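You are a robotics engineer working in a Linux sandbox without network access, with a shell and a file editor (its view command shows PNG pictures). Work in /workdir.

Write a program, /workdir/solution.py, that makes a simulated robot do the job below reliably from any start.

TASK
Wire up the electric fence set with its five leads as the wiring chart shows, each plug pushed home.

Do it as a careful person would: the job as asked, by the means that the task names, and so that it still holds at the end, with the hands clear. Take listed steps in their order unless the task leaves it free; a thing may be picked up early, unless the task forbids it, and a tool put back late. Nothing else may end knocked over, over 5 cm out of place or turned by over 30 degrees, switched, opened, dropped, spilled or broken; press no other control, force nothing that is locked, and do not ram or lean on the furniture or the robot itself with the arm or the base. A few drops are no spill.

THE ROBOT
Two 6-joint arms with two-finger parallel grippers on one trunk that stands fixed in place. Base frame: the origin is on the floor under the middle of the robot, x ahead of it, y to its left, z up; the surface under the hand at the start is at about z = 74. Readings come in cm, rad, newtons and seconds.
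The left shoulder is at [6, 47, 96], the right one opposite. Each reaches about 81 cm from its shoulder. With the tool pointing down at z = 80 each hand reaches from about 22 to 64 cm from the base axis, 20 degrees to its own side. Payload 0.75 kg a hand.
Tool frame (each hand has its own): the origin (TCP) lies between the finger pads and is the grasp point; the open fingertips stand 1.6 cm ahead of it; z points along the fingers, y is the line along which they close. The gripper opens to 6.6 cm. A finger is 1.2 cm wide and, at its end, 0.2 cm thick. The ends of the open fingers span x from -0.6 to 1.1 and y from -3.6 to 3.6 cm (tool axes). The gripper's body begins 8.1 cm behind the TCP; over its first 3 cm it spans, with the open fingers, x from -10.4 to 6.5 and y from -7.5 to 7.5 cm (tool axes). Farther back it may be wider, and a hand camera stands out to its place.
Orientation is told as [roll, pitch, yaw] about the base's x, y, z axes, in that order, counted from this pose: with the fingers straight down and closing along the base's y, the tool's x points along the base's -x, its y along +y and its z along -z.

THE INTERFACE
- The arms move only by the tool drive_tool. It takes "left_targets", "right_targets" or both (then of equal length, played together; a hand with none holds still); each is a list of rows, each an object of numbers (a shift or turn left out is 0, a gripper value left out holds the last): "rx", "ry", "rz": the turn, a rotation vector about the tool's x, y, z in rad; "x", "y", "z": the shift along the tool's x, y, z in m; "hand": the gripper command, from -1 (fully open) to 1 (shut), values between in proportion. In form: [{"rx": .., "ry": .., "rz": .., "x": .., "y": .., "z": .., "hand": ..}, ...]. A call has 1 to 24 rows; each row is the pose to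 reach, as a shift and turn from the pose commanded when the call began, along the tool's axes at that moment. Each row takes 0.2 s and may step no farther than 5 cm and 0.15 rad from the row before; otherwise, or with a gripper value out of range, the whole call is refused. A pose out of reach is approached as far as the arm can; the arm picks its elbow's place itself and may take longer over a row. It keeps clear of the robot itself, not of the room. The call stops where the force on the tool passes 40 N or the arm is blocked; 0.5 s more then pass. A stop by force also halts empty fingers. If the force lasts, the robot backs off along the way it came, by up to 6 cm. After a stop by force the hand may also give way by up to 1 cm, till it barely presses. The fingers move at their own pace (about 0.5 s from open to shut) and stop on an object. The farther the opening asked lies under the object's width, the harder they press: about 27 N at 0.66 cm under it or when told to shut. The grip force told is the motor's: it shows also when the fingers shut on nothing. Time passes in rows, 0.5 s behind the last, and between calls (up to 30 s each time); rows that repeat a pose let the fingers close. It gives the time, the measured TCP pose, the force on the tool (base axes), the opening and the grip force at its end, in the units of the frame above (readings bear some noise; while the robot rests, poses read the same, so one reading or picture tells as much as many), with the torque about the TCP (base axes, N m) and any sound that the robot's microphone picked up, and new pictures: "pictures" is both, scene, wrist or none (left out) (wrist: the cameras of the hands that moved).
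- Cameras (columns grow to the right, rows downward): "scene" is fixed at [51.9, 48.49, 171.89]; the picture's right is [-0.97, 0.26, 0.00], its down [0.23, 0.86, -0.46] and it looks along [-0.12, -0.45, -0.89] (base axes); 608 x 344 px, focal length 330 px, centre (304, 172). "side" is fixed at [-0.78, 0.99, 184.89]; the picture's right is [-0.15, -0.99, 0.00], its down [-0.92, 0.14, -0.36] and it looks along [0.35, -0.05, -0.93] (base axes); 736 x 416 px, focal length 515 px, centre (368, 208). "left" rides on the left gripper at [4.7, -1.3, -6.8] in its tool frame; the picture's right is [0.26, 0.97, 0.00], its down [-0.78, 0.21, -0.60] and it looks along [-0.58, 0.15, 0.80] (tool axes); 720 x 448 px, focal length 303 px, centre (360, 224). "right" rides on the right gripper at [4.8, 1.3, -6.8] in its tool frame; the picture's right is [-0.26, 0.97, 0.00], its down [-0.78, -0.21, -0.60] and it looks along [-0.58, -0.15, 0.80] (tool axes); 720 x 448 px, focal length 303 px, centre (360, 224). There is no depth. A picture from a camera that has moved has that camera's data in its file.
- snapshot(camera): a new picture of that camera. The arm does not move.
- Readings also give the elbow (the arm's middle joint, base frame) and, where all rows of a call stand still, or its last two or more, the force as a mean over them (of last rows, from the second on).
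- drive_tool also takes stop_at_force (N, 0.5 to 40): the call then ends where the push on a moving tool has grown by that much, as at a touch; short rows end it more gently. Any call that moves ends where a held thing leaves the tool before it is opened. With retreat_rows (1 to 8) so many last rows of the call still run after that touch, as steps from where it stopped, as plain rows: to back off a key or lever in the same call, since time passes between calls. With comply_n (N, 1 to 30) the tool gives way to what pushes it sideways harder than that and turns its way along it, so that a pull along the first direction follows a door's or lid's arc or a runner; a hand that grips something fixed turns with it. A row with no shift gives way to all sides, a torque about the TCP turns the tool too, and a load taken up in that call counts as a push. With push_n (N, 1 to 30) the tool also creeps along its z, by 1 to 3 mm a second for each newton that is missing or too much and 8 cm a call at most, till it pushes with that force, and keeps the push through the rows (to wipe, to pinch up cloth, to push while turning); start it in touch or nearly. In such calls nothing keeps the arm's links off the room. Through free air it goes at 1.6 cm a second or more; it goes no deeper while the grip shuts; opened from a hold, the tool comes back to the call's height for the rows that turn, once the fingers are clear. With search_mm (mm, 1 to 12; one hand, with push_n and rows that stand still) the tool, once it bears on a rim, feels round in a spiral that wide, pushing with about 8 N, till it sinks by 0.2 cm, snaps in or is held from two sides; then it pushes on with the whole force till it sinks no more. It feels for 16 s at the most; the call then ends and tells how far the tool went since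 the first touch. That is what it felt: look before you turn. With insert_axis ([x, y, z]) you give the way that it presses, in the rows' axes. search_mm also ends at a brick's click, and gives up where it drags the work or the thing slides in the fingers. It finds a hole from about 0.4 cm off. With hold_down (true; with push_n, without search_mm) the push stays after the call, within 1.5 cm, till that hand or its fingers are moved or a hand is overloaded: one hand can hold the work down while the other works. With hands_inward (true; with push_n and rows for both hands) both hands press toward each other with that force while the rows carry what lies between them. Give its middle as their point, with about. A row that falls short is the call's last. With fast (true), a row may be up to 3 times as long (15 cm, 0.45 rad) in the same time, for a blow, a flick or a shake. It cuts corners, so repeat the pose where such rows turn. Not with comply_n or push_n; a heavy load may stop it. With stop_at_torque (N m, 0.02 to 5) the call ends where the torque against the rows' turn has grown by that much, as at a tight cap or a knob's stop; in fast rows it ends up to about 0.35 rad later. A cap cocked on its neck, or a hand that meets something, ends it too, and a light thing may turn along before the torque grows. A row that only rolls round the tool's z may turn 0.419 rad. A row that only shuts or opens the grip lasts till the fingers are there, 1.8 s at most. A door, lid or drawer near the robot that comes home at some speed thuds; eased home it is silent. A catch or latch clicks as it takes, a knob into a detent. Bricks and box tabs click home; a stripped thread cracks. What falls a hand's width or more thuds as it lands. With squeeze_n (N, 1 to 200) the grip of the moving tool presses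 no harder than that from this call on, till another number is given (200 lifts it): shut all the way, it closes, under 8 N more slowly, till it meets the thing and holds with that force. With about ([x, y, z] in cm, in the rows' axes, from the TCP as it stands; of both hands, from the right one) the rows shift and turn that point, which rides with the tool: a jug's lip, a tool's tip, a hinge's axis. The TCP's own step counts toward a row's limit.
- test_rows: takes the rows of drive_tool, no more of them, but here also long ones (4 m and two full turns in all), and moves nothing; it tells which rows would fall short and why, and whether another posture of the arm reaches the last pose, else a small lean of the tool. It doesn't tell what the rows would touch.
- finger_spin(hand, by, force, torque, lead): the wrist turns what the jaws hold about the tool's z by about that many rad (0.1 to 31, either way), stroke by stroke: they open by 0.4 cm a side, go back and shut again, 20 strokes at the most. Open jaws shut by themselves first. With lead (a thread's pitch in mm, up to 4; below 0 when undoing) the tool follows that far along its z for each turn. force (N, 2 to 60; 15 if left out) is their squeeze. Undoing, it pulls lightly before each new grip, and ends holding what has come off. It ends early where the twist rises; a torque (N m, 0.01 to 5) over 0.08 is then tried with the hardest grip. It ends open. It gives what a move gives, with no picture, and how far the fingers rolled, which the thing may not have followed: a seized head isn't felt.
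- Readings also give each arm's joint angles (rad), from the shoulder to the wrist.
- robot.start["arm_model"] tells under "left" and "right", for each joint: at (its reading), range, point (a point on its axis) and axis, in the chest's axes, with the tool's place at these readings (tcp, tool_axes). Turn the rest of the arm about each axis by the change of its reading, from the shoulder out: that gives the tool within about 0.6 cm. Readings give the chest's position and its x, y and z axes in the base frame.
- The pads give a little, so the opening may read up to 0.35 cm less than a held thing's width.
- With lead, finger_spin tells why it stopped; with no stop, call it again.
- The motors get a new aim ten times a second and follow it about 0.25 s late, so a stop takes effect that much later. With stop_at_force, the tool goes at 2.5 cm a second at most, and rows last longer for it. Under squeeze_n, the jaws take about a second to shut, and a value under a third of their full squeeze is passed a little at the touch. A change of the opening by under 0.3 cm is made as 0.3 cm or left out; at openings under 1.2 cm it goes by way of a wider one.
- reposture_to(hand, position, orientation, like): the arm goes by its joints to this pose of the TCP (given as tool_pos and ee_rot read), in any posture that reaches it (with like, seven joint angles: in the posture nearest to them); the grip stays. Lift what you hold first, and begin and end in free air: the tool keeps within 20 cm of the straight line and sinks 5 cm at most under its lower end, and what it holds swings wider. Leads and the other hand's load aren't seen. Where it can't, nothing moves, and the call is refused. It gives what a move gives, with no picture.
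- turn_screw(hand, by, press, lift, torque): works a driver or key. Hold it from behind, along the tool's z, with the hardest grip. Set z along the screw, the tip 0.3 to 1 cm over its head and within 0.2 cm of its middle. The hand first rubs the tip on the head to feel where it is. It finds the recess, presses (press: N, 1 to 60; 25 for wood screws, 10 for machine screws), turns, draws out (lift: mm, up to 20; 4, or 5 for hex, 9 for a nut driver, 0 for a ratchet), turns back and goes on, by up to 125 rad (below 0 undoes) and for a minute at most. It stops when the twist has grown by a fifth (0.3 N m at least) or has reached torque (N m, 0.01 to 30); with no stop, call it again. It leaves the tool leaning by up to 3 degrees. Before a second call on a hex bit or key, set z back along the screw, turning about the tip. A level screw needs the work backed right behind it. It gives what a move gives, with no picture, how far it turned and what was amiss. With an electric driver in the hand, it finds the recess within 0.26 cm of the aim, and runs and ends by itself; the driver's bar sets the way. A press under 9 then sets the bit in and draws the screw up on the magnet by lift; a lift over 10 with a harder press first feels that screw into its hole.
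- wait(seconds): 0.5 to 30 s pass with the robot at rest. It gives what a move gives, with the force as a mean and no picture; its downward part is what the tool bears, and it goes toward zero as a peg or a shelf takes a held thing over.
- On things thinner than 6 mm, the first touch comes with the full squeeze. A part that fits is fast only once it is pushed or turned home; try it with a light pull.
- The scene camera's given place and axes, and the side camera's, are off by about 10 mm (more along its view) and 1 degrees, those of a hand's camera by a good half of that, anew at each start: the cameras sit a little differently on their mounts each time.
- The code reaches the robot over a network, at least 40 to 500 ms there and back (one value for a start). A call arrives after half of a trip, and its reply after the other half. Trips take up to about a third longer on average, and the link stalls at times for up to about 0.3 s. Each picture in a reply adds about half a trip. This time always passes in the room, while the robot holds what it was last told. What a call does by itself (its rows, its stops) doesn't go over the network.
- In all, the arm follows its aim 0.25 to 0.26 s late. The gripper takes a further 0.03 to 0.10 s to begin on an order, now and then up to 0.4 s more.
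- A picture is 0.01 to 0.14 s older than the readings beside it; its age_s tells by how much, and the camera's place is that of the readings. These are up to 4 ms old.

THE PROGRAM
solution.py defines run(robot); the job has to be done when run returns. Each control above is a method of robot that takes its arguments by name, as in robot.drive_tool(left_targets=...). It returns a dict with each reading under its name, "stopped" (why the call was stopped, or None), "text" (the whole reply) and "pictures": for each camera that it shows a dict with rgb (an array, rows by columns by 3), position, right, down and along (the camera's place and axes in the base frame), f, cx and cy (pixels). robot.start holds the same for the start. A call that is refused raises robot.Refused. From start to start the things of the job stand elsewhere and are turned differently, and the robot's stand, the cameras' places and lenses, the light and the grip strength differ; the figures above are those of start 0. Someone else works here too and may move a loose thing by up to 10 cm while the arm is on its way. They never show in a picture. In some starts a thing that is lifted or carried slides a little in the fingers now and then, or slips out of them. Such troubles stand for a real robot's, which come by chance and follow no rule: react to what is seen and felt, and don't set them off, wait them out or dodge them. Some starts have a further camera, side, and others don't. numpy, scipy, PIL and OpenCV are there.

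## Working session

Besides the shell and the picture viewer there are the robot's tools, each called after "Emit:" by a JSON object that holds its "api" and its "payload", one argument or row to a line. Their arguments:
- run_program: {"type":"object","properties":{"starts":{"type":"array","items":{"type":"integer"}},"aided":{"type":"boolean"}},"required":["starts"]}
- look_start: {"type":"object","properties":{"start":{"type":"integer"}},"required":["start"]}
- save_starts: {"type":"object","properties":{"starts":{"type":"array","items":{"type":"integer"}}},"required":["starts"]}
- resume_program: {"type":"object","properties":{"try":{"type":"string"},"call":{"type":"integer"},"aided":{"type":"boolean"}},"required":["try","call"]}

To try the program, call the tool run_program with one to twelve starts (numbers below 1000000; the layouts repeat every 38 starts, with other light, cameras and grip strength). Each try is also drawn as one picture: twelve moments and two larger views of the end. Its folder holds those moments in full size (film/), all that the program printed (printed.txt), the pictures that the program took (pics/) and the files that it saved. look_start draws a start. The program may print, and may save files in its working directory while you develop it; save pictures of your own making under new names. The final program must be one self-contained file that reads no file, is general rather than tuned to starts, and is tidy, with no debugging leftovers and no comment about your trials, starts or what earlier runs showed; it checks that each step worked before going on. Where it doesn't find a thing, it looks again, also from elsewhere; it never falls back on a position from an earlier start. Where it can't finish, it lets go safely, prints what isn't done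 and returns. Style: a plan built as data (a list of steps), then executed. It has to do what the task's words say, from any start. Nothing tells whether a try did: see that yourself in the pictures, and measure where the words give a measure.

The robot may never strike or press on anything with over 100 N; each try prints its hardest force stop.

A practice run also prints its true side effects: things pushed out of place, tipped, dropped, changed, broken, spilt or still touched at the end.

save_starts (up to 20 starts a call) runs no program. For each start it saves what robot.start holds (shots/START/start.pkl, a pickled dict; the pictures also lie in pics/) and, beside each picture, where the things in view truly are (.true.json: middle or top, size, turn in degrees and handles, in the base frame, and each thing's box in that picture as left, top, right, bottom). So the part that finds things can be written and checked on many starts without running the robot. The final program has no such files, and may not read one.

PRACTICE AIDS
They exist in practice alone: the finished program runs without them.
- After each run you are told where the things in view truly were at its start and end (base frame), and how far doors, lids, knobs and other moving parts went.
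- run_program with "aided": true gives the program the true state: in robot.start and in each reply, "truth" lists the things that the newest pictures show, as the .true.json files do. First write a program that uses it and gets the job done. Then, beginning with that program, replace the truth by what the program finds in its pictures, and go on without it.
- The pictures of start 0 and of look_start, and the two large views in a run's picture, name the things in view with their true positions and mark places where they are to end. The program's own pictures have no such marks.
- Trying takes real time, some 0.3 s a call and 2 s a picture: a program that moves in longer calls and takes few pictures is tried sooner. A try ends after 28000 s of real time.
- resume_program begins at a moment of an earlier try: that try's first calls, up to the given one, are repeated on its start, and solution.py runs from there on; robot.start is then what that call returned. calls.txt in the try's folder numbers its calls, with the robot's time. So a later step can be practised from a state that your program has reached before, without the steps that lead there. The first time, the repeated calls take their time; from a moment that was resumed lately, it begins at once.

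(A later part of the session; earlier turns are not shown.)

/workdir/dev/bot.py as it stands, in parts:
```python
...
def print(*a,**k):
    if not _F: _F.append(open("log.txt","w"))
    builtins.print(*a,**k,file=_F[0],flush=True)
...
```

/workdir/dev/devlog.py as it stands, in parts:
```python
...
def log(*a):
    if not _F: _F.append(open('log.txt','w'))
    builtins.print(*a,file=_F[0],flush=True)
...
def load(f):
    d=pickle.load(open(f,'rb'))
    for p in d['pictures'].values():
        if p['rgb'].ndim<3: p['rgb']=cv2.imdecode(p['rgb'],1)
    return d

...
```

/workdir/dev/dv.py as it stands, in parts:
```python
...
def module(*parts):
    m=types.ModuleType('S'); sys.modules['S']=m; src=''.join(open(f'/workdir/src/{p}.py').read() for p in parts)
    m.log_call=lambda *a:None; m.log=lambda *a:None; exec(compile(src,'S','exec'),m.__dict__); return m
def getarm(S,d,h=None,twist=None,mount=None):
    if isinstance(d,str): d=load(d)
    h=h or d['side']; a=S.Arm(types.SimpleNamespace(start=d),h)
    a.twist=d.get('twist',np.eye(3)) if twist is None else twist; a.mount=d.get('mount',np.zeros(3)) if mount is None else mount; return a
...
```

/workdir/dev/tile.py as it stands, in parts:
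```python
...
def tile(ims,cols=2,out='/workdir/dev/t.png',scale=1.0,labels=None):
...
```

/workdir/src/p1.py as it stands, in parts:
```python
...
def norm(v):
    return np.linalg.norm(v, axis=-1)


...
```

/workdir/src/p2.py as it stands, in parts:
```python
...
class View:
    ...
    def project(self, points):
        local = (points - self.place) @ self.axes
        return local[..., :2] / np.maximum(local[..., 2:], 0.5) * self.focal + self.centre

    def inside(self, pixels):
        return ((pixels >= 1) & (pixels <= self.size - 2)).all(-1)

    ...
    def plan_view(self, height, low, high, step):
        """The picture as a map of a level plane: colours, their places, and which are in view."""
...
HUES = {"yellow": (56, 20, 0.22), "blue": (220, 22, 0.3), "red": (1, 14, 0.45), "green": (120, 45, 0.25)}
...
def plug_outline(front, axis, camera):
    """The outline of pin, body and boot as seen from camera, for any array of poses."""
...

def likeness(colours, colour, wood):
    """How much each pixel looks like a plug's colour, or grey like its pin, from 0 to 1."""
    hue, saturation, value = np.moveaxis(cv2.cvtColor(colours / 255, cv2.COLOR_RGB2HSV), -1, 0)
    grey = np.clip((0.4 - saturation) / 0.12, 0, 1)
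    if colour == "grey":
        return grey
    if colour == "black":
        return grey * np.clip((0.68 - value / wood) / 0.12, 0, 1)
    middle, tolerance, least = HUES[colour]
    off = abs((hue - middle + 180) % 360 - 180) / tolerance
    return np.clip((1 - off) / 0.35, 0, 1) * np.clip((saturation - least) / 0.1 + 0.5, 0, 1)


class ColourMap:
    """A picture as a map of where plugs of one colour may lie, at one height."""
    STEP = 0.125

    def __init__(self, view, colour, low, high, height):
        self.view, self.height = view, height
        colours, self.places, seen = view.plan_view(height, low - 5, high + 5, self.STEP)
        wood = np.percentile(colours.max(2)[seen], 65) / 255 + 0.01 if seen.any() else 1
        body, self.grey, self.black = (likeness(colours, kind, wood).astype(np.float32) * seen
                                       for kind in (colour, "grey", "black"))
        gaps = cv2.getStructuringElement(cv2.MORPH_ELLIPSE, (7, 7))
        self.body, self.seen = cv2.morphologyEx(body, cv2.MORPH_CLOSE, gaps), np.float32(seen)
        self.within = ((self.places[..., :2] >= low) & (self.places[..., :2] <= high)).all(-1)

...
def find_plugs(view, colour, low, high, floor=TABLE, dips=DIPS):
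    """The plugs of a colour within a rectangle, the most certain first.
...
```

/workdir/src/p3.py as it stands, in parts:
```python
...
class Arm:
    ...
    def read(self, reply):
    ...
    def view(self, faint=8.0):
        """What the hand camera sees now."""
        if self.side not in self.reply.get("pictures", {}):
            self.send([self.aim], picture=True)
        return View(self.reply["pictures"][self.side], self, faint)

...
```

```bash
cd /workdir && cat src/p5.py
```

```text
# -------------------------------------------------------------------------------------- the job


@dataclass(frozen=True)
class Lead:
    colour: str
    sockets: tuple
    cord: float  # how far the cord reaches between the boots without pulling


WIRING_CHART = [
    Lead("yellow", ("PAINEL SOL", "REGULADOR SOL"), 26.0),
    Lead("blue", ("BATERIA 12 V", "REGULADOR BAT"), 26.0),
    Lead("black", ("REGULADOR CARGA", "ELETRIFICADOR 12 V"), 19.0),
    Lead("red", ("ELETRIFICADOR CERCA", "TESTE CERCA"), 26.0),
    Lead("green", ("ELETRIFICADOR TERRA", "TESTE TERRA"), 26.0),
]
CERTAIN = 0.36  # the merit from which a sighting counts as a plug
DETOUR = 3.0    # the cost of turning a plug in the fingers before it is taken to its socket
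TOUCH = 9.5     # the upward force that tells a touch from the joints' friction


class Job:
    def __init__(self, robot):
        self.arms = {side: Arm(robot, side) for side in OUTWARD}
        self.room = Room()
        self.loose = {lead: [] for lead in WIRING_CHART}  # where the loose plugs were last seen
        self.tried = collections.Counter()  # how often an arm has set out for a socket

    def open_sockets(self, lead):
        return [name for name in lead.sockets if name not in self.room.taken]

    def anchor(self, lead):
        """Where the cord leaves the lead's seated plug, if there is one."""
        return next((Plug(self.room.sockets[name], -Z_AXIS).rear for name in lead.sockets
                     if name in self.room.taken), None)

    # moving

    @staticmethod
    def check(arm, done):
        if not done:
            raise Trouble(f"the {arm.side} arm stopped: {arm.reply['stopped'] or 'out of reach'}")

    def travel(self, arm, goal, **options):
        if joint_room(goal) < 0:
            raise Trouble(f"the {arm.side} arm does not reach there")
        self.check(arm, arm.follow(self.room.way(arm, goal), 3.5, **options))

    def carry(self, arm, lead, held, goal):
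        anchor = self.anchor(lead)
        tether = None if anchor is None else (anchor, lead.cord)
        self.check(arm, arm.follow(self.room.way(arm, goal, held, tether), 2.0))

    def park(self, side):
        arm = self.arms[side]
        goal = arm.posture([34, 50 * OUTWARD[side], 104], FINGERS_DOWN)
        if abs(goal - arm.joints).max() > 0.15:
            self.travel(arm, goal)

    def take_arm(self, side):
        """One arm works at a time, the other waits at its own end of the table."""
        self.park("left" if side == "right" else "right")
        return self.arms[side]

    def look_at(self, arm, target, distance=38, plane=None, opening=LOOK_OPENING):
        goal, cost = self.room.viewpoint(arm, target, distance, plane)
        if cost >= BLOCKED:
            raise Trouble(f"the {arm.side} arm has no place to look from")
        self.travel(arm, goal, opening=opening, settle=1, picture=True)
        return arm.view()

    def sink(self, arm, place, axes, way):
        """Goes the last bit to a pose in small steps along a way, or till the fingers touch."""
        self.check(arm, arm.move(place - 0.6 * way, axes, pace=0.6))
        for _ in range(12):
            miss = place - arm.place
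            left = miss @ way
            if left < 0.05 or arm.force[2] > TOUCH:
                break
            step = min(left, 0.2) * way + 0.5 * (miss - left * way)
            self.check(arm, arm.nudge(np.zeros(3), step))
        log("   sunk, miss", (arm.place - place) @ axes, "up %.2f" % ((place - arm.place) @ way), "Fz", arm.force[2])  #D
        arm.relax()

    # finding things

    def calibrate(self, arm, y):
        """Finds where the hand's camera sits on its mount."""
        for x in (30, 34, 27):
            wide = self.look_at(arm, np.array([x, y, TABLE]), opening=FULL_OPENING)
            arm.grip(LOOK_OPENING, 4, picture=True)
            shift, support = find_camera_mount([wide, arm.view()])
            log("mount", arm.side, shift, "%.2f" % support)  #D
            if support > 0.45:
                arm.mount = arm.mount + shift
                return
        raise Trouble(f"the {arm.side} camera does not show the fingertips")

    def survey(self):
        """Finds the board, how each camera is turned, and the loose plugs."""
        sightings, replies = [], []
        for side, y, nearest in (("right", -30, 6), ("left", 16, 3)):
            arm = self.take_arm(side) if side == "left" else self.arms[side]
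            self.calibrate(arm, y)
            replies.append((side, arm.reply))
            own = []
            for x, aside in ((40, 0), (49, 0), (58, 0), (53, 10), (45, -10), (56, -8)):
                view = self.look_at(arm, np.array([x, y + aside, TABLE]))
                replies.append((side, arm.reply))
                if len(seen := identify_sockets(view)) >= 4:
                    own.append((side, view, seen))
                if len(own) >= 2:
                    break
            if not own:
                raise Trouble(f"the {side} camera finds no sockets")
            self.room = Room(fit_board(sightings + own)[0])
            view = self.look_at(arm, self.room.sockets[SOCKET_NAMES[nearest]], 17)
            if len(seen := identify_sockets(view)) >= 4:
                own.append((side, view, seen))
            sightings += own
        board, twists = fit_board(sightings)
        log("board", board, {h: np.degrees(rotation_vector(t)) for h, t in twists.items()}, [(h[0], list(s)) for h, _, s in sightings])  #D
        self.room = Room(board)
        for side, twist in twists.items():
            self.arms[side].twist = twist
        views = [self.arms[side].view_in(reply) for side, reply in replies]
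        for lead in WIRING_CHART:
            self.loose[lead] = distinct(
                [plug for view in views for plug in self.plugs_in(view, lead, (0,))])[:2]
            log("loose", lead.colour, [(p.middle, round(p.merit, 2)) for p in self.loose[lead]])  #D

    def plugs_in(self, view, lead, dips):
        """The lead's loose plugs on the table before the board."""
        low, high = self.room.low[:2] - [33, 30], self.room.high[:2] + [-2.5, 30]
        anchor = self.anchor(lead)
        return [plug for plug in find_plugs(view, lead.colour, low, high, TABLE, dips)
                if plug.merit > CERTAIN
                and (anchor is None or 5 < norm(plug.middle - anchor) < lead.cord + 7)]

    def find_loose(self, lead):
        """Looks for the lead's loose plugs: where they should be first, then all around."""
        wanted = len(self.open_sockets(lead))
        x, y, _ = np.mean([self.room.sockets[name] for name in lead.sockets], 0)
        known = [plug.middle for plug in self.loose[lead]]
        spots = [np.mean(known, 0)] + known if wanted == len(known) == 2 else []
        spots += [np.array([x - back, y + aside, TABLE])
                  for aside in (0, 14, -14) for back in (13, 24, 6)]
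        arm, found = self.take_arm("left" if y > 0 else "right"), []
        for spot in spots:
            if self.room.viewpoint(arm, spot, 38)[1] < BLOCKED:
                view = self.look_at(arm, spot)
                found = distinct(found + self.plugs_in(view, lead, DIPS if wanted == 1 else (0,)))
            if len(found) >= wanted:
                break
        log("found", lead.colour, [(p.middle, p.axis, round(p.merit, 2)) for p in found], "expected", known); log_truth(arm, lead.colour)  #D
        if not found:
            raise Trouble(f"no loose {lead.colour} plug is in sight")
        self.loose[lead] = found[:wanted]
        return found[:wanted]

    def size_up(self, arm, lead, plug):
        """The plug's slant. It takes a second view, from the side."""
        for _ in range(3):
            view = self.look_at(arm, plug.middle, 22, plug.plane)
            near = [seen for seen in self.plugs_in(view, lead, DIPS)
                    if norm(seen.middle - plug.middle) < 12]
            if not near:
                raise Trouble(f"the {lead.colour} plug does not show from close by")
            seen, before = near[0], plug
            planes = np.array([before.plane, seen.plane])
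            axis = unit(np.linalg.solve(planes.T @ planes + 0.01 * np.eye(3), seen.axis))
            log("   size up", seen.middle, seen.axis, "->", axis, "planes %.2f" % abs(planes[0] @ planes[1]))  #D
            plug = seen
            if abs((seen.middle - before.middle) @ before.plane) < 2 and axis[2] < 0.25:
                rise = max(0, -4 * axis[2] - 0.4) - max(0, -4 * seen.axis[2] - 0.4)
                sight = seen.middle - view.place
                start = Plug(seen.middle + sight * rise / sight[2] + axis * BODY_LENGTH / 2, axis)
                seen = fit_plug(view, start, seen.plane, (0.4, 0.3, 0.6, 0.01, 0.005), 1)
                log("   sized", seen.middle, seen.axis, "%.2f" % seen.merit); log_truth(arm, lead.colour)  #D
                return seen
        raise Trouble(f"two views of the {lead.colour} plug disagree")

    @staticmethod
    def refind(arm, lead, plug, within):
        """The plug as the camera shows it from just above."""
        view, middle = arm.view(), plug.middle[:2]
        plugs = find_plugs(view, lead.colour, middle - within, middle + within, plug.floor,
                           (max(plug.dip, 0),))
        starts = [seen for seen in plugs if seen.merit > 0.3][:1] + [plug]
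        seen = max((fit_plug(view, start, arm.axes[:, 1], (0.4, 0.3, 0.5, 0.1, 0.02), 1)
                    for start in starts), key=lambda seen: seen.merit)
        log("   refind", seen.middle, seen.axis, "moved", seen.middle - plug.middle, "%.2f" % seen.merit, len(starts))  #D
        if seen.merit < (0.3 if len(starts) > 1 else 0.42):
            raise Trouble(f"the {lead.colour} plug is no longer where it lay")
        return seen

    @staticmethod
    def see_held(arm, held):
        """The held plug in the tool's frame, as the camera shows it."""
        view, place, axes = arm.view(), arm.place, arm.axes
        guess = Plug(place + axes @ held.front, axes @ held.axis)
        seen = fit_plug(view, guess, np.cross(axes[:, 1], guess.axis), (0.3, 0.3, 0.05, 0.15, 0.02), 2)
        held = Plug((seen.front - place) @ axes, seen.axis @ axes, seen.merit)
        log("   held", held.front, "back %.2f depth %.2f angle %.1f skew %.1f" % (b := (held.front[0] - FINGER_MIDDLE) / held.axis[0], held.at(-b)[2], np.degrees(np.arctan2(held.axis[0], held.axis[2])), np.degrees(held.axis[1])), "tip", held.tip, "%.2f" % held.merit)  #D
        return held

    # choosing

    def choose_grasp(self, arm, plug, socket):
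        """The best grasp, be it one for plugging in or one after which the plug is levelled."""
        direct, detour = self.room.grasp(arm, plug, socket), self.room.grasp(arm, plug)
        detour.cost += DETOUR + self.room.insertions(arm, USUAL_HOLD, socket)[1].min()
        return min(direct, detour, key=lambda grasp: grasp.cost)

    def choose_plug(self, lead, plugs):
        """Which arm takes which of the loose plugs to which socket."""
        options = []
        for side, plug, name in itertools.product(self.arms, plugs, self.open_sockets(lead)):
            socket = self.room.sockets[name]
            cost = self.choose_grasp(self.arms[side], plug, socket).cost + 2 * self.tried[side, name]
            on_the_left = plug.middle[1] >= max(other.middle[1] for other in plugs)
            if len(plugs) == 2 and on_the_left != (name == lead.sockets[0]):
                cost += 5  # the cord would cross itself
            options.append((cost + 0.05 * norm(plug.middle - socket), side, plug, name))
        cost, side, plug, name = min(options, key=lambda option: option[0])
        if cost >= BLOCKED:
            raise Trouble(f"no arm gets at a {lead.colour} plug")
        self.tried[side, name] += 1
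        return side, plug, name

    def choose_spot(self, arm, lead, socket, avoid=()):
        """A free place on the table for levelling the held plug on its way to the socket."""
        anchor = self.anchor(lead)
        cords = [np.linspace(plugs[0].tip, plugs[-1].tip, 20) for other, plugs in self.loose.items()
                 if plugs and other != lead]
        others = np.vstack([np.zeros(3), *cords, *avoid])
        shifts = grid(np.arange(socket[0] - 25, socket[0] - 7.5, 1.5),
                      arm.place[1] + np.arange(-15, 16, 3), (0,))
        options = []
        for turn in np.radians(range(0, 360, 20)):
            plug = Plug((TABLE + BODY_RADIUS) * Z_AXIS, heading(turn))
            postures = np.array([arm.posture(place + shifts, axes)
                                 for place, axes in (LEVELLING.pose(plug), LEVELLING.hover(plug))])
            costs = self.room.posture_cost(arm, postures).max(0) + BLOCKED * (wrist_turn(*postures) > 1.5)
            costs += 0.3 * wrist_turn(postures[1], arm.joints) + self.room.onward_cost(arm, postures[0], socket)
            costs += 0.08 * norm((shifts - arm.place)[:, :2])
            points = shifts[:, None] + np.linspace(plug.at(-6), plug.tip, 5)
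            costs += 1.5 * np.maximum(0, 2.5 - norm(points[:, :, None] - others).min((1, 2)))
            costs += 5 * np.maximum(0, 1.5 - self.room.distance(points + 0.1 * Z_AXIS, skip_table=True))
            if anchor is not None:
                reach = shifts + plug.rear - anchor
                costs += 1 - unit(reach) @ plug.axis + 3 * np.maximum(0, norm(reach) - lead.cord + 3)
            options.append((costs.min(), Plug(plug.front + shifts[costs.argmin()], plug.axis)))
        cost, spot = min(options, key=lambda option: option[0])
        if cost >= BLOCKED:
            raise Trouble(f"no room to set the {lead.colour} plug down")
        log("spot", spot.front, spot.axis, "cost %.1f" % cost)  #D
        return spot

    # handling a plug

    def approach(self, arm, lead, plug, socket):
        """Hovers over a plug till it has been seen from where its best grasp begins."""
        for _ in range(4):
            grasp = self.choose_grasp(arm, plug, socket)
            log("grasp", np.degrees([grasp.angle, grasp.roll]), "cost %.1f" % grasp.cost)  #D
            if grasp.cost >= BLOCKED:
                raise Trouble(f"the {lead.colour} plug lies out of the gripper's way")
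            goal = arm.posture(*grasp.hover(plug))
            self.travel(arm, goal, opening=PICK_OPENING, settle=1, picture=True)
            before, plug = plug, self.refind(arm, lead, plug, 6)
            if norm(plug.middle - before.middle) < 2 and plug.axis @ before.axis > 0.98:
                break
        return plug, grasp

    def lift(self, arm, held):
        """Lifts the gripped plug off the table. Gives it in the tool's frame."""
        self.check(arm, arm.move(arm.place + 3.5 * Z_AXIS, pace=1.0, settle=1, picture=True))
        return self.see_held(arm, held)

    def pick(self, arm, lead, plug, grasp):
        """Takes a plug from just above it. Gives it in the tool's frame."""
        for _ in range(3):
            place, axes = grasp.pose(plug)
            self.check(arm, arm.move(place - 1.8 * grasp.down(plug), axes, pace=1.5, settle=1,
                                     picture=True))
            plug = self.refind(arm, lead, plug, 2)
            (place, axes), down = grasp.pose(plug), grasp.down(plug)
            if norm(np.cross(place - arm.place, down)) < 0.6 and axes[:, 1] @ arm.axes[:, 1] > 0.99:
                break
        self.sink(arm, place, axes, down)
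        arm.grip(0, 4, squeeze_n=200)
        if not arm.holds_plug:
            arm.grip(PICK_OPENING)
            raise Trouble(f"the fingers did not close on the {lead.colour} plug alone")
        return self.lift(arm, grasp.held(plug))

    def set_down(self, arm, lead, held, spot):
        """Draws the held plug onto the table till it lies flat; it turns in the eased fingers."""
        place, axes = LEVELLING.pose(spot)
        start = place + 3 * Z_AXIS - 2.5 * spot.axis
        self.carry(arm, lead, held, arm.posture(start, axes))
        arm.grip(0, 2, squeeze_n=7)
        self.check(arm, arm.move(place + 1.0 * Z_AXIS, axes, pace=0.7))
        self.sink(arm, place - 0.6 * Z_AXIS, axes, -Z_AXIS)

    def level(self, arm, lead, held, socket):
        """Brings the held plug to a good hold for plugging in."""
        used = []
        while not good_hold(held):
            if len(used) == 2:
                raise Trouble(f"the {lead.colour} plug does not sit well in the fingers")
            spot = self.choose_spot(arm, lead, socket, used)
            used.append(spot.front)
            self.set_down(arm, lead, held, spot)
            arm.grip(0, 3, squeeze_n=200)
            held = self.lift(arm, LEVELLING.held(spot))
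        return held

    def stand_upright(self, arm, lead, held, socket):
        """Stands the held plug upright and brings it in front of the socket."""
        goals, costs = self.room.insertions(arm, held, socket)
        costs = costs + 0.25 * wrist_turn(goals, arm.joints)
        if costs.min() >= BLOCKED:
            raise Trouble("the plug cannot be held upright over its socket")
        self.carry(arm, lead, held, goals[costs.argmin()])

    def bring_tip(self, arm, held, place, **options):
        axes = turn_onto(arm.axes @ held.axis, -Z_AXIS) @ arm.axes
        self.check(arm, arm.move(place - axes @ held.tip, axes, pace=1.0, **options))

    def see_both(self, arm, held, hole, spread):
        """The held plug and the socket's hole in one picture; None for a hole that is unclear.

        The arm's twist is set so that the socket's top is level.
        """
        held = self.see_held(arm, held)
        if not good_hold(replace(held, axis=unit(held.axis + 0.1 * Z_AXIS))):
            raise Trouble("the plug has shifted in the fingers")
        found, normal, support = find_ring(arm.view(faint=3.0), hole, Z_AXIS, spread)
        log("   ring", found, "moved", found - hole, "tilt", np.degrees(normal[:2]), "%.2f" % support)  #D
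        if support < 0.46 or norm((found - hole) / spread) > 4.5:
            return held, None
        level = turn_onto(normal, Z_AXIS)
        arm.twist = level @ arm.twist
        return held, arm.place + level @ (found - arm.place)

    def find_hole(self, arm, held, socket):
        """Comes up to the socket in two looks. Gives the held plug and the hole."""
        ahead = unit(arm.axes[:, 2] * [1, 1, 0])
        aside = np.cross(ahead, Z_AXIS) * OUTWARD[arm.side]
        hole = socket
        for spread, standpoints in (((0.7, 0.7, 0.35), ((5, 2.6, 2), (4, -2, 2), (3, 2.5, 2.5))),
                                    ((0.2, 0.2, 0.2), ((1.6, 1.5, 0.9), (2.2, -1.2, 1.2)))):
            for back, beside, up in standpoints:
                self.bring_tip(arm, held, hole - back * ahead + beside * aside + up * Z_AXIS,
                               settle=1, picture=True)
                held, seen = self.see_both(arm, held, hole, spread)
                if seen is not None:
                    hole = seen
                    break
            else:
                raise Trouble("the socket does not show")
        return held, hole

    def lower(self, arm, held, aim):
        """Lowers the pin's tip on a point, keeping it lined up. Tells how deep it got."""
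        held_back = 0.0
        for _ in range(22):
            miss = aim - arm.place - arm.axes @ held.tip
            depth, off = miss[2], norm(miss[:2])
            log("   miss", miss * 10, "held back %.2f" % held_back)  #D
            if depth > 0.45 or held_back > 0.4:
                break
            drop = 0.15 if off < 0.08 or not -0.35 < depth < 0.05 else 0.0
            height = arm.place[2]
            self.check(arm, arm.nudge(held.tip, 0.7 * miss * [1, 1, 0] - drop * Z_AXIS))
            if depth > -0.1:
                held_back = max(0, held_back + 0.8 * drop - (height - arm.place[2]))
        return depth

    def enter(self, arm, held, hole):
        """Lines the pin up with the hole and slides it in. Gives the held plug and the hole."""
        ahead = unit(arm.axes[:, 2] * [1, 1, 0])
        offsets = itertools.cycle((0.05, 0.0, 0.13, -0.08))
        for _ in range(8):
            self.bring_tip(arm, held, hole + 0.65 * Z_AXIS)
            step = hole + 0.45 * Z_AXIS - arm.place - arm.axes @ held.tip
            self.check(arm, arm.nudge(held.tip, step, settle=1, picture=True))
            held, seen = self.see_both(arm, held, hole, (0.1, 0.1, 0.1))
            hole = hole if seen is None else seen
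            off = norm((hole - arm.place - arm.axes @ held.tip)[:2])
            if off > 0.4 or arm.axes[2] @ held.axis > -np.cos(0.08):
                continue
            depth = self.lower(arm, held, hole - next(offsets) * ahead)
            log("   entry depth %.2f" % depth)  #D
            if depth > 0.1:
                arm.push_down(7, 8)
                depth = (hole - arm.place - arm.axes @ held.tip)[2]
                log("   light push depth %.2f" % depth)  #D
            if depth > 1.0:
                return held, hole
            arm.view()  #D
            self.check(arm, arm.move(arm.place + (depth + 0.9) * Z_AXIS, within=0.6, pace=0.6))
        raise Trouble("the pin does not find the hole")

    def press(self, arm, held, hole):
        """Pushes the entered plug down till it snaps home. Tells whether it did."""
        for force in (24, 28):
            home = arm.push_down(force, 15)
            log("   push", force, "front over hole", (arm.place + arm.axes @ held.front - hole) * 10, home)  #D
            if home:
                break
        arm.push_down(1, 8)
        return home

    def let_go(self, arm):
        arm.grip(2.6)
        self.check(arm, arm.move(arm.place - 1.5 * arm.axes[:, 2] + 0.6 * Z_AXIS, within=0.7, pace=0.7))
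        self.check(arm, arm.move(arm.place - 5 * arm.axes[:, 2], pace=1.5, picture=True))

    def plug_in(self, lead):
        """One try at getting one more plug of the lead home."""
        side, plug, name = self.choose_plug(lead, self.find_loose(lead))
        arm, socket = self.take_arm(side), self.room.sockets[name]
        log("plug in", lead.colour, name, side, plug.middle)  #D
        twist = arm.twist
        try:
            plug, grasp = self.approach(arm, lead, self.size_up(arm, lead, plug), socket)
            held = self.level(arm, lead, self.pick(arm, lead, plug, grasp), socket)
            self.stand_upright(arm, lead, held, socket)
            held, hole = self.enter(arm, *self.find_hole(arm, held, socket))
            home = self.press(arm, held, hole)
            self.let_go(arm)
        except Trouble as trouble:
            log("TROUBLE", trouble)  #D
            self.recover(arm, lead, socket)
            raise
        finally:
            arm.twist = twist
        log_truth(arm, lead.colour)  #D
        self.room.taken.add(name)
        self.loose[lead] = []
        print(f"{lead.colour} plug in {name}: {'home' if home else 'NOT home'}")

    def recover(self, arm, lead, socket):
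        """Puts down what the hand holds, and draws back."""
        if arm.holds_plug:
            arm.move(arm.place + 2.5 * Z_AXIS, within=1.0, pace=1.0)
            self.set_down(arm, lead, USUAL_HOLD, self.choose_spot(arm, lead, socket))
        arm.grip(PICK_OPENING, squeeze_n=200)
        if arm.place[2] < 90:
            arm.move(arm.place + 2 * Z_AXIS - 3 * arm.axes[:, 2], within=1.5, pace=1.5)


def run(robot):
    job = Job(robot)
    job.survey()
    order = sorted(WIRING_CHART, key=lambda lead: -np.mean([p.front[0] for p in job.loose[lead]] or [0]))
    for lead in order:
        for attempt in range(4):
            if job.open_sockets(lead):
                try:
                    job.plug_in(lead)
                except Trouble as trouble:
                    print("TROUBLE", trouble)
    for side in OUTWARD:
        job.park(side)
```

```bash
cd /workdir && ls dev runs | head -100 && cat dev/build.py dev/devlog.py dev/sum.sh dev/exp.py dev/dv.py dev/show.py dev/r2.py
```

```text
dev:
__pycache__
a1.py
a2.py
a3.py
a4.py
a5.py
a6.py
a7.py
a8.py
a9.py
b1.py
b2.py
b3.py
b4.py
b5.py
b6.py
b7.py
base.py
bot.py
build.py
c1.py
c2.py
c3.py
c4.py
c5.py
c6.py
c7.py
c8.py
c9.py
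cal.pkl
crop.py
devlog.py
dv.py
e1.py
exp.py
f1.py
f2.py
f3.py
f4.py
fine.py
g1.py
g2.py
g3.py
g4.py
g5.py
g6.py
g7.py
g8.py
g9.py
h1.py
h2.py
k1.py
k2.py
k3.py
kin.py
lg.sh
m_scene_0.png
m_scene_1.png
m_scene_2.png
m_scene_3.png
m_scene_4.png
m_side_0.png
m_side_1.png
m_side_2.png
m_side_3.png
m_side_4.png
mont.py
names.py
plan_test.py
r1.py
r2.py
show.py
sum.sh
t.png
tile.py
truth.py
vis0.py

runs:
002_start1
004_start0
005_start0
006_start0
007_start0
007_start2
007_start7
007_start8
008_start8
009_start8
010_start0
011_start3
011_start8
012_start0
013_start3
014_start0
015_start0
016_start0
017_start0
018_start0
import sys,re
src=''.join(open(f'/workdir/src/{p}.py').read() for p in sys.argv[2:])
if sys.argv[1]=='final':
    src=''.join(l for l in src.splitlines(True) if not l.rstrip().endswith('#D'))
else:
    src=src.replace('import cv2\n','import cv2\nimport sys; sys.path.insert(0,"/workdir/dev"); from devlog import *; print=log; cv2.setNumThreads(1)\n',1)
    src=src.replace('import itertools\n','import os; os.environ["OPENBLAS_NUM_THREADS"]="1"; import itertools\n',1)
    src+='''
_run=run
def run(robot):
    try: _run(robot)
    except Exception:
        import traceback; log(traceback.format_exc()); builtins.print('CRASH')
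'''
open('/workdir/solution.py','w').write(src.rstrip()+'\n')
import pickle, time, os, builtins, numpy as np, cv2
np.set_printoptions(precision=2,suppress=True,linewidth=200)
_F=[]; N=[0]; T0=time.time()
def log(*a):
    if not _F: _F.append(open('log.txt','w'))
    builtins.print(*a,file=_F[0],flush=True)
def log_call(arm,n,options):
    import sys
    r=arm.reply; h=arm.side; N[0]+=1
    fw=sys._getframe(1).f_globals['forward']; p=fw(h,arm.aim)[0]
    extra=[l for l in r['text'].split('\n') if l and not l.startswith(('t:','left_','right_','chest','left joints','right joints','pictures'))]
    log(f"  [{N[0]}] t={r['t']:.0f} {h[0]} n={n} p={arm.place} e={arm.place-p} F={np.round(r[h+'_wrist_force']).astype(int)} w={arm.opening} q={arm.joints}",'PIC' if r.get('pictures') else '',r['stopped'] or '',' | '.join(extra)[:300] if (r['stopped'] or options or 'reach' in r['text'] or 'heard' in r['text']) else '')
    if r.get('pictures'):
        d={k:v for k,v in r.items() if k!='pictures'}; d['pictures']={c:dict(p,rgb=cv2.imencode('.png',p['rgb'])[1]) for c,p in r['pictures'].items()}
        d.update(side=h,twist=arm.twist,mount=arm.mount,n=N[0]); os.makedirs('d',exist_ok=True); pickle.dump(d,open(f'd/{N[0]:04d}.pkl','wb'))
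def load(f):
    d=pickle.load(open(f,'rb'))
    for p in d['pictures'].values():
        if p['rgb'].ndim<3: p['rgb']=cv2.imdecode(p['rgb'],1)
    return d

def log_truth(arm,colour):
    T=[(t['name'][:3],t['centre'],t.get('yaw'),t.get('tilt')) for t in arm.reply.get('truth',[]) if 'plug' in t['name'] and colour in t['name']]
    if T and colour: log('   truth',T)
#!/bin/bash
# short summary of a run's log
for d in "$@"; do echo "== $d"; awk '/^  \[[0-9]+\]/{n=$1} /TROUBLE|^plug in|plug in [A-Z]|entry|^board|^spot|DETOUR|CRASH|Error/{print n, $0}' $d/log.txt | sed 's/via .*//; s/\[(.r., .*//' | cut -c1-140; done
# exp.py RUN N side < body : builds solution.py for a resume at call N
import sys,glob,subprocess
run,n,side=sys.argv[1],int(sys.argv[2]),sys.argv[3]
f=[f for f in sorted(glob.glob(f'/workdir/runs/{run}/d/*.pkl')) if int(f[-8:-4])<=n][-1]
body=''.join('    '+l for l in sys.stdin)
open('/workdir/src/x_exp.py','w').write(f'''

def run(robot):
    job=Job(robot); arm=job.arms["{side}"]; d=load("{f}"); arm.twist=d["twist"]; arm.mount=d["mount"]
    arm.aim=arm.joints+JOINT_PLAY*np.clip(arm.joint_step(arm.joints,-Z_AXIS,np.zeros(3))/0.01,-1,1)
    def say(*a): log(*a); builtins.print(*a)
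    def state(*a): say(*a,"t %.1f"%arm.reply["t"],arm.place,arm.force,arm.opening,[l for l in arm.reply["text"].split(chr(10)) if l and not l.startswith(("t:","left_","right_","chest","left joints","right joints","pictures","stops"))])
    state("begin")
{body}''')
subprocess.run('python /workdir/dev/build.py dev p1 p2 p3 p4 p5 x_exp',shell=True)
import sys; sys.path.insert(0,'/workdir/dev'); sys.path.insert(0,'/workdir')
import numpy as np, cv2, glob, pickle, types, time
from devlog import load; from tile import tile
def module(*parts):
    m=types.ModuleType('S'); sys.modules['S']=m; src=''.join(open(f'/workdir/src/{p}.py').read() for p in parts)
    m.log_call=lambda *a:None; m.log=lambda *a:None; exec(compile(src,'S','exec'),m.__dict__); return m
def getarm(S,d,h=None,twist=None,mount=None):
    if isinstance(d,str): d=load(d)
    h=h or d['side']; a=S.Arm(types.SimpleNamespace(start=d),h)
    a.twist=d.get('twist',np.eye(3)) if twist is None else twist; a.mount=d.get('mount',np.zeros(3)) if mount is None else mount; return a
def getview(S,d,**k): return getarm(S,d,**k).view()
def draw(v,pts,box=None,k=3,pad=20):
    U=np.vstack([v.project(np.reshape(p,(-1,3))) for p in pts])
    if box is None: box=[max(0,int(U[:,0].min())-pad),max(0,int(U[:,1].min())-pad),max(30,int(U[:,0].max())+pad),max(30,int(U[:,1].max())+pad)]
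    im=cv2.resize(v.image.astype(np.uint8)[box[1]:box[3],box[0]:box[2]],None,fx=k,fy=k,interpolation=cv2.INTER_CUBIC)
    for u in U: cv2.circle(im,tuple(np.round(((u-box[:2]+0.5)*k-0.5)*4).astype(int).tolist()),5,(255,0,255),-1,cv2.LINE_AA,2)
    return im
from dv import *
# show.py RUN N...  (whole pictures)
run=sys.argv[1]; ims=[]
for n in sys.argv[2:]:
    d=load(f'../runs/{run}/d/{int(n):04d}.pkl'); ims.append(d['pictures'][d['side']]['rgb'])
tile(ims,2,labels=sys.argv[2:],scale=1 if len(ims)<=4 else 0.85)
# evaluate find_plugs on all logged pictures with truth
from dv import *
import re
S=module('p1','p2','p3'); np.set_printoptions(precision=2,suppress=True,linewidth=200)
faint=float(sys.argv[1]); R=[]; t0=time.time()
for run in sys.argv[2:]:
    lines=open(f'../runs/{run}/log.txt').read().split('\n'); n=None; todo={}
    for l in lines:
        m=re.match(r'  \[(\d+)\].*PIC',l)
        if m: n=int(m[1])
        m=re.match(r'     candidate (\w+)',l)
        if m: todo.setdefault(n,set()).add(m[1])
        if l.startswith('board'): bx=float(l[7:].split()[0]); n=None
    for n,cols in todo.items():
        if n is None: continue
        d=load(f'../runs/{run}/d/{n:04d}.pkl'); v=getarm(S,d).view(faint=faint)
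        for c in cols:
            T=[np.array(t['centre']) for t in d.get('truth',[]) if t['name']==c+' jack plug' and t['centre'][2]<78]
            near=d[d['side']+'_tool_pos'][2]<83
            lo,hi=(np.array([bx-33,-70]),np.array([bx-2.5,70])) if not near else (v.tool_place[:2]-7,v.tool_place[:2]+7)
            P=S.find_plugs(v,c,lo,hi,dips=(0,0.45) if not near else (0.1,))
            used=set()
            for p in P:
                e=[np.linalg.norm((p.at(-0.33)-t)[:2]) for t in T]+[99]; k=int(np.argmin(e))
                if e[k]<3.2 and k not in used: used.add(k); R.append((c,1,p.merit,e[k],near)); tag='weak' if p.merit<0.42 else 'far' if e[k]>1.9 else ''
                else: R.append((c,0,p.merit,0,near)); tag='FALSE' if p.merit>0.3 else ''
                if tag: print(run,n,c,tag,'%.2f'%p.merit,p.middle,p.axis,'err %.1f'%e[k],'near' if near else '')
            for k,t in enumerate(T):
                u=v.project(t)
                if k not in used and (u>40).all() and u[0]<680 and u[1]<400 and v.past_fingers()[int(u[1]),int(u[0])] and (t[:2]>lo).all() and (t[:2]<hi).all(): print(run,n,c,'MISS',t,u,'near' if near else '')
for near in (False,True): print(near,np.percentile([r[2] for r in R if r[1] and r[4]==near],[0,5,25,50]),sum(r[1] for r in R if r[4]==near))
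print(time.time()-t0)
```

```bash
cd /workdir && cat > /tmp/crop.py <<'EOF'
import sys; sys.path.insert(0,'/workdir/dev')
from dv import *
S=module('p1','p2','p3')
ims=[];labs=[]
for run,n,c in [('024_start7',571,'black'),('024_start7',580,'black'),('024_start0',605,'black'),('024_start2',122,'yellow'),('024_start7',180,'green'),('024_start7',383,'blue')]:
    d=load(f'/workdir/runs/{run}/d/{n:04d}.pkl'); v=getarm(S,d).view()
    T=[np.array(t['centre']) for t in d.get('truth',[]) if t['name']==c+' jack plug' and t['centre'][2]<78]
    U=[v.project(t) for t in T]; U=[u for u in U if v.inside(u)]
    u=min(U,key=lambda u:np.linalg.norm(u-[360,224]))
    im=d['pictures'][d['side']]['rgb']
    x0=int(np.clip(u[0]-150,0,720-300)); y0=int(np.clip(u[1]-100,0,448-200))
    ims.append(cv2.resize(im[y0:y0+200,x0:x0+300],None,fx=1.6,fy=1.6,interpolation=cv2.INTER_CUBIC)); labs.append(f'{run} {n} {c}')
import os; os.chdir('/workdir/dev')
tile(ims,3,labels=labs,scale=1)
EOF
python /tmp/crop.py
```

```text
(no output)
```

View /workdir/dev/t.png

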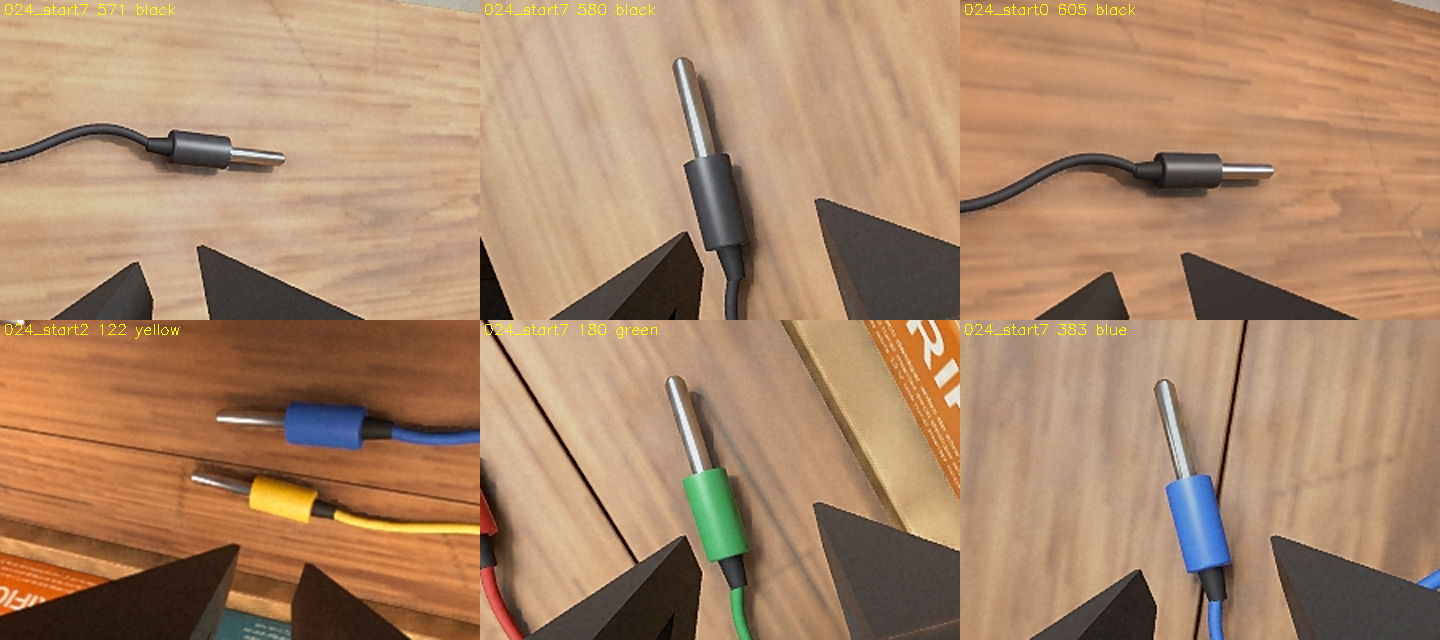

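```bash
cd /workdir && cat > /tmp/crop2.py <<'EOF'
import sys; sys.path.insert(0,'/workdir/dev')
from dv import *
np.set_printoptions(precision=2,suppress=True,linewidth=200)
S=module('p1','p2','p3'); S.log=print
ims=[];labs=[]
for run,n,c in [('024_start7',571,'black'),('024_start7',580,'black'),('024_start0',605,'black'),('024_start2',122,'yellow'),('024_start7',180,'green'),('024_start7',383,'blue')]:
    d=load(f'/workdir/runs/{run}/d/{n:04d}.pkl'); v=getarm(S,d).view(faint=5)
    T=[np.array(t['centre']) for t in d.get('truth',[]) if t['name']==c+' jack plug' and t['centre'][2]<78]
    t=min(T,key=lambda t:np.linalg.norm(v.project(t)-[360,224]))
    print(run,n,c,t)
    M=S.ColourMap(v,c,t[:2]-2,t[:2]+2,74.685)
    col,_,seen=v.plan_view(74.685,t[:2]-7,t[:2]+7,0.125)
    hsv=cv2.cvtColor(col/255,cv2.COLOR_RGB2HSV); print('sat',np.percentile(hsv[...,1][seen],[5,25,50,75]))
    im=np.dstack([M.body,M.grey,M.black])*255
    ims.append(cv2.resize(np.hstack([col,im]).astype(np.uint8),None,fx=2,fy=2)); labs.append(f'{n} {c}')
    P=S.find_plugs(v,c,t[:2]-4,t[:2]+4,dips=(0,))
import os; os.chdir('/workdir/dev')
tile(ims,3,labels=labs,scale=1)
EOF
python /tmp/crop2.py
```

```text
024_start7 571 black [37.2 -6.6 74.7]
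sat [0.25 0.28 0.3  0.31]
     candidate black [36.68 -8.55 74.49] [ 0.07  1.   -0.03] dip 0.00 colour 0.00 support 0.62
     candidate black [37.03 -8.79 74.91] [-0.2  -0.98 -0.02] dip 0.00 colour 0.00 support 0.45
024_start7 580 black [37.2 -6.6 74.7]
sat [0.25 0.29 0.31 0.36]
     candidate black [36.64 -7.69 74.55] [0.07 1.   0.03] dip 0.00 colour 0.00 support 0.74
     candidate black [37.05 -7.83 74.9 ] [-0.26 -0.96 -0.06] dip 0.00 colour 0.00 support 0.50
     candidate black [36.15 -4.64 74.17] [ 0.03 -1.    0.06] dip 0.00 colour -0.00 support 0.51
024_start0 605 black [28.8  7.1 74.7]
sat [0.34 0.42 0.44 0.46]
     candidate black [29.18  6.83 74.7 ] [-0.05  0.99 -0.1 ] dip 0.00 colour 1.48 support 0.52
     candidate black [29.58  6.13 74.96] [-0.14 -0.99 -0.02] dip 0.00 colour 1.11 support 0.41
024_start2 122 yellow [37.7 -3.  74.7]
sat [0.58 0.61 0.63 0.65]
     candidate yellow [38.58 -1.34 74.48] [-0.1  -0.99 -0.01] dip 0.00 colour 1.19 support 0.72
024_start7 180 green [ 50.4 -22.   74.7]
sat [0.28 0.32 0.36 0.41]
     candidate green [ 49.71 -22.8   74.48] [-0.22 -0.97  0.  ] dip 0.00 colour 0.00 support 0.64
     candidate green [ 49.75 -22.82  74.63] [0.2  0.98 0.03] dip 0.00 colour 0.00 support 0.76
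024_start7 383 blue [46.2 -0.7 74.7]
sat [0.27 0.31 0.34 0.37]
     candidate blue [46.38 -1.95 74.59] [ 0.38 -0.93  0.  ] dip 0.00 colour 0.00 support 0.64
     candidate blue [46.36 -1.94 74.54] [-0.43  0.9   0.02] dip 0.00 colour 0.00 support 0.77
```

View /workdir/dev/t.png

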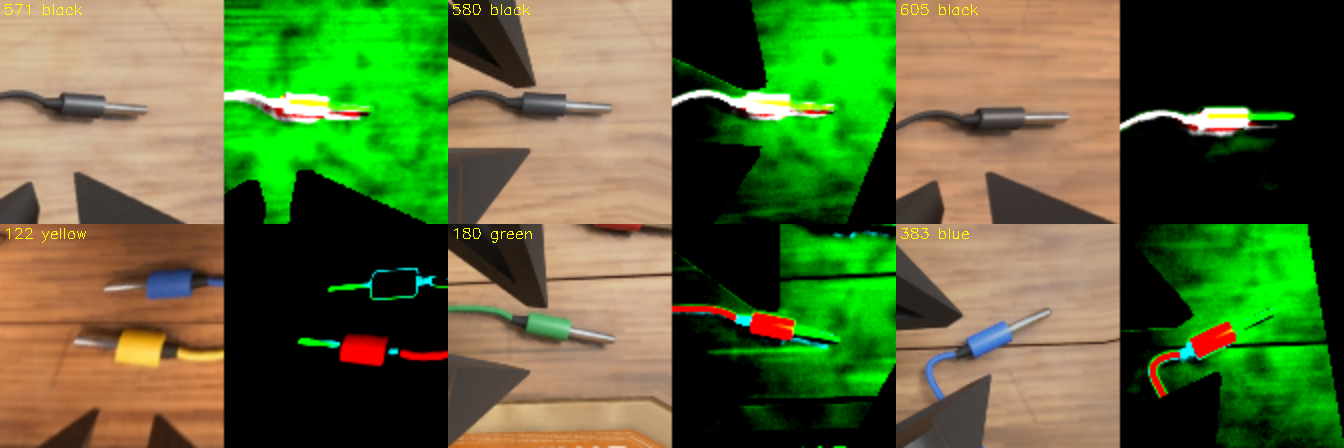

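```bash
cd /workdir && python - <<'EOF'
import re
p='src/p2.py'; s=open(p).read()
old=s[s.index('def likeness('):s.index('class ColourMap')]
new='''def likeness(colours, seen, colour):
    """How much each pixel looks like a plug's colour, like its grey pin and like its black boot."""
    hue, saturation, value = np.moveaxis(cv2.cvtColor(colours / 255, cv2.COLOR_RGB2HSV), -1, 0)
    wood = seen & (hue > 12) & (hue < 48) & (saturation > 0.15)
    tint, light = (np.median(part[wood]) if wood.any() else 0.5 for part in (saturation, value))
    grey = np.clip((0.8 - saturation / tint) / 0.25, 0, 1)
    black = grey * np.clip((0.7 - value / light) / 0.12, 0, 1)
    if colour == "black":
        return black, grey, black
    middle, tolerance, least = HUES[colour]
    off = abs((hue - middle + 180) % 360 - 180) / tolerance
    body = np.clip((1 - off) / 0.35, 0, 1) * np.clip((saturation - least) / 0.1 + 0.5, 0, 1)
    return body, grey, black


'''
s=s.replace(old,new)
old=s[s.index('        wood = np.percentile(colours.max(2)'):s.index('        gaps = cv2.getStr')]
s=s.replace(old,'        body, self.grey, self.black = np.float32(likeness(colours, seen, colour)) * seen\n')
open(p,'w').write(s)
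EOF
cd dev && python r2.py 5 024_start0 024_start2 024_start7 024_start35 2>&1 | tail -60
```

```text
024_start0 639 black FALSE 0.42 [47.61  4.82 74.7 ] [-0.1  -0.99 -0.02] err 22.1 
024_start2 165 yellow far 0.69 [43.6  34.39 74.47] [ 0.2   0.98 -0.07] err 2.1 
024_start2 165 yellow FALSE 0.52 [41.33 35.79 76.53] [ 0.59 -0.66 -0.47] err 0.2 
024_start2 607 black FALSE 0.38 [24.64 -6.85 75.88] [-0.2   0.91 -0.37] err 3.8 
024_start2 638 black FALSE 0.40 [46.65  2.57 76.66] [ 0.19 -0.7  -0.69] err 9.2 
024_start2 647 black FALSE 0.37 [47.5   3.75 74.69] [-0.1  -1.    0.01] err 9.9 
024_start7 15 yellow far 0.74 [53.03 29.19 74.92] [-0.01  1.    0.02] err 2.1 
024_start7 15 yellow FALSE 0.67 [52.67  0.12 75.23] [ 0.23 -0.96 -0.17] err 6.3 
024_start7 15 yellow FALSE 0.56 [51.52  3.07 76.14] [ 0.25 -0.95 -0.19] err 9.1 
024_start7 58 yellow FALSE 0.36 [40.65 -9.56 74.69] [ 0.02 -1.    0.06] err 12.0 
024_start7 58 yellow MISS [51.4 -5.2 74.7] [125.47 178.37] 
024_start7 293 blue far 1.10 [47.94 29.85 74.78] [0.05 1.   0.05] err 1.9 
024_start7 571 black FALSE 0.42 [57.33 25.42 74.69] [ 0.18  0.98 -0.04] err 38.7 
024_start7 575 black far 0.75 [36.16 -9.61 74.15] [ 0.05  1.   -0.07] err 2.3 
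024_start7 579 black FALSE 0.64 [ 33.73 -30.03  76.49] [ 0.22 -0.93 -0.31] err 4.0 
024_start7 584 black far 0.73 [36.2  -9.68 74.21] [ 0.05  1.   -0.07] err 2.3 
024_start35 133 yellow far 1.20 [37.14 11.01 74.63] [ 0.03 -1.   -0.06] err 2.1 
024_start35 204 yellow far 1.18 [36.11 30.61 75.05] [-0.83  0.53 -0.15] err 2.1 
024_start35 451 blue FALSE 0.54 [35.59  9.81 74.94] [-0.97 -0.22 -0.01] err 3.5 
024_start35 451 blue MISS [31.3 10.5 74.7] [362.71 102.63] 
False [0.51 0.68 0.87 0.95] 157
True [0.51 0.7  0.92 1.01] 122
115.80511927604675
```

```bash
cd /workdir && cat > dev/r3.py <<'EOF'
# r3.py RUN:N:colour ... draws what find_plugs finds
from dv import *
np.set_printoptions(precision=2,suppress=True,linewidth=200)
S=module('p1','p2','p3')
ims=[];labs=[]
for a in sys.argv[1:]:
    run,n,c=a.split(':'); d=load(f'/workdir/runs/{run}/d/{int(n):04d}.pkl'); v=getarm(S,d).view(faint=5)
    bx=[float(l[7:].split()[0]) for l in open(f'/workdir/runs/{run}/log.txt') if l.startswith('board')][0]
    P=S.find_plugs(v,c,np.array([bx-33,-70]),np.array([bx-2.5,70]),dips=(0,0.45))
    im=np.ascontiguousarray(d['pictures'][d['side']]['rgb'])
    print(a,[t['centre'] for t in d.get('truth',[]) if t['name']==c+' jack plug'])
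    for p in P:
        print('   ',p.middle,p.axis,'%.2f'%p.merit)
        U=v.project(S.plug_outline(p.front,p.axis,v.place)[0])
        for u in U: cv2.circle(im,tuple(np.round(u).astype(int).tolist()),0,(255,0,255),-1)
        cv2.putText(im,'%.2f'%p.merit,tuple((U.max(0)+3).astype(int).tolist()),0,0.45,(255,255,255),1)
    ims.append(im); labs.append(a)
tile(ims,2,labels=labs,scale=1)
EOF
cd dev && python r3.py 024_start7:15:yellow 024_start7:58:yellow 024_start7:579:black 024_start35:451:blue 024_start2:165:yellow 024_start0:639:black
```

```text
024_start7:15:yellow [[51.7, 28.5, 74.7], [51.2, -6.9, 74.7]]
    [53.03 29.19 74.92] [-0.01  1.    0.02] 0.74
    [52.67  0.12 75.23] [ 0.23 -0.96 -0.17] 0.67
    [51.52  3.07 76.14] [ 0.25 -0.95 -0.19] 0.56
024_start7:58:yellow [[42.3, 24.8, 74.7], [51.4, -5.2, 74.7]]
    [42.7  24.4  74.81] [0.78 0.62 0.01] 1.15
    [40.65 -9.56 74.69] [ 0.02 -1.    0.06] 0.36
024_start7:579:black [[37.2, -6.6, 74.7], [34.4, -34.9, 74.7]]
    [38.58 -7.92 74.89] [ 0.15  0.99 -0.03] 0.98
    [ 35.71 -34.2   74.52] [-0.1  -0.99 -0.03] 0.88
    [ 33.73 -30.03  76.49] [ 0.22 -0.93 -0.31] 0.64
024_start35:451:blue [[50.0, 27.0, 80.5], [31.3, 10.5, 74.7]]
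    [35.59  9.81 74.94] [-0.97 -0.22 -0.01] 0.54
024_start2:165:yellow [[41.7, 35.2, 74.7], [37.9, 0.0, 74.8]]
    [43.6  34.39 74.47] [ 0.2   0.98 -0.07] 0.69
    [41.33 35.79 76.53] [ 0.59 -0.66 -0.47] 0.52
024_start0:639:black [[50.0, -4.2, 80.5], [39.3, -16.7, 75.3]]
    [ 40.51 -16.43  74.55] [-0.95 -0.29  0.1 ] 0.87
    [47.61  4.82 74.7 ] [-0.1  -0.99 -0.02] 0.42
```

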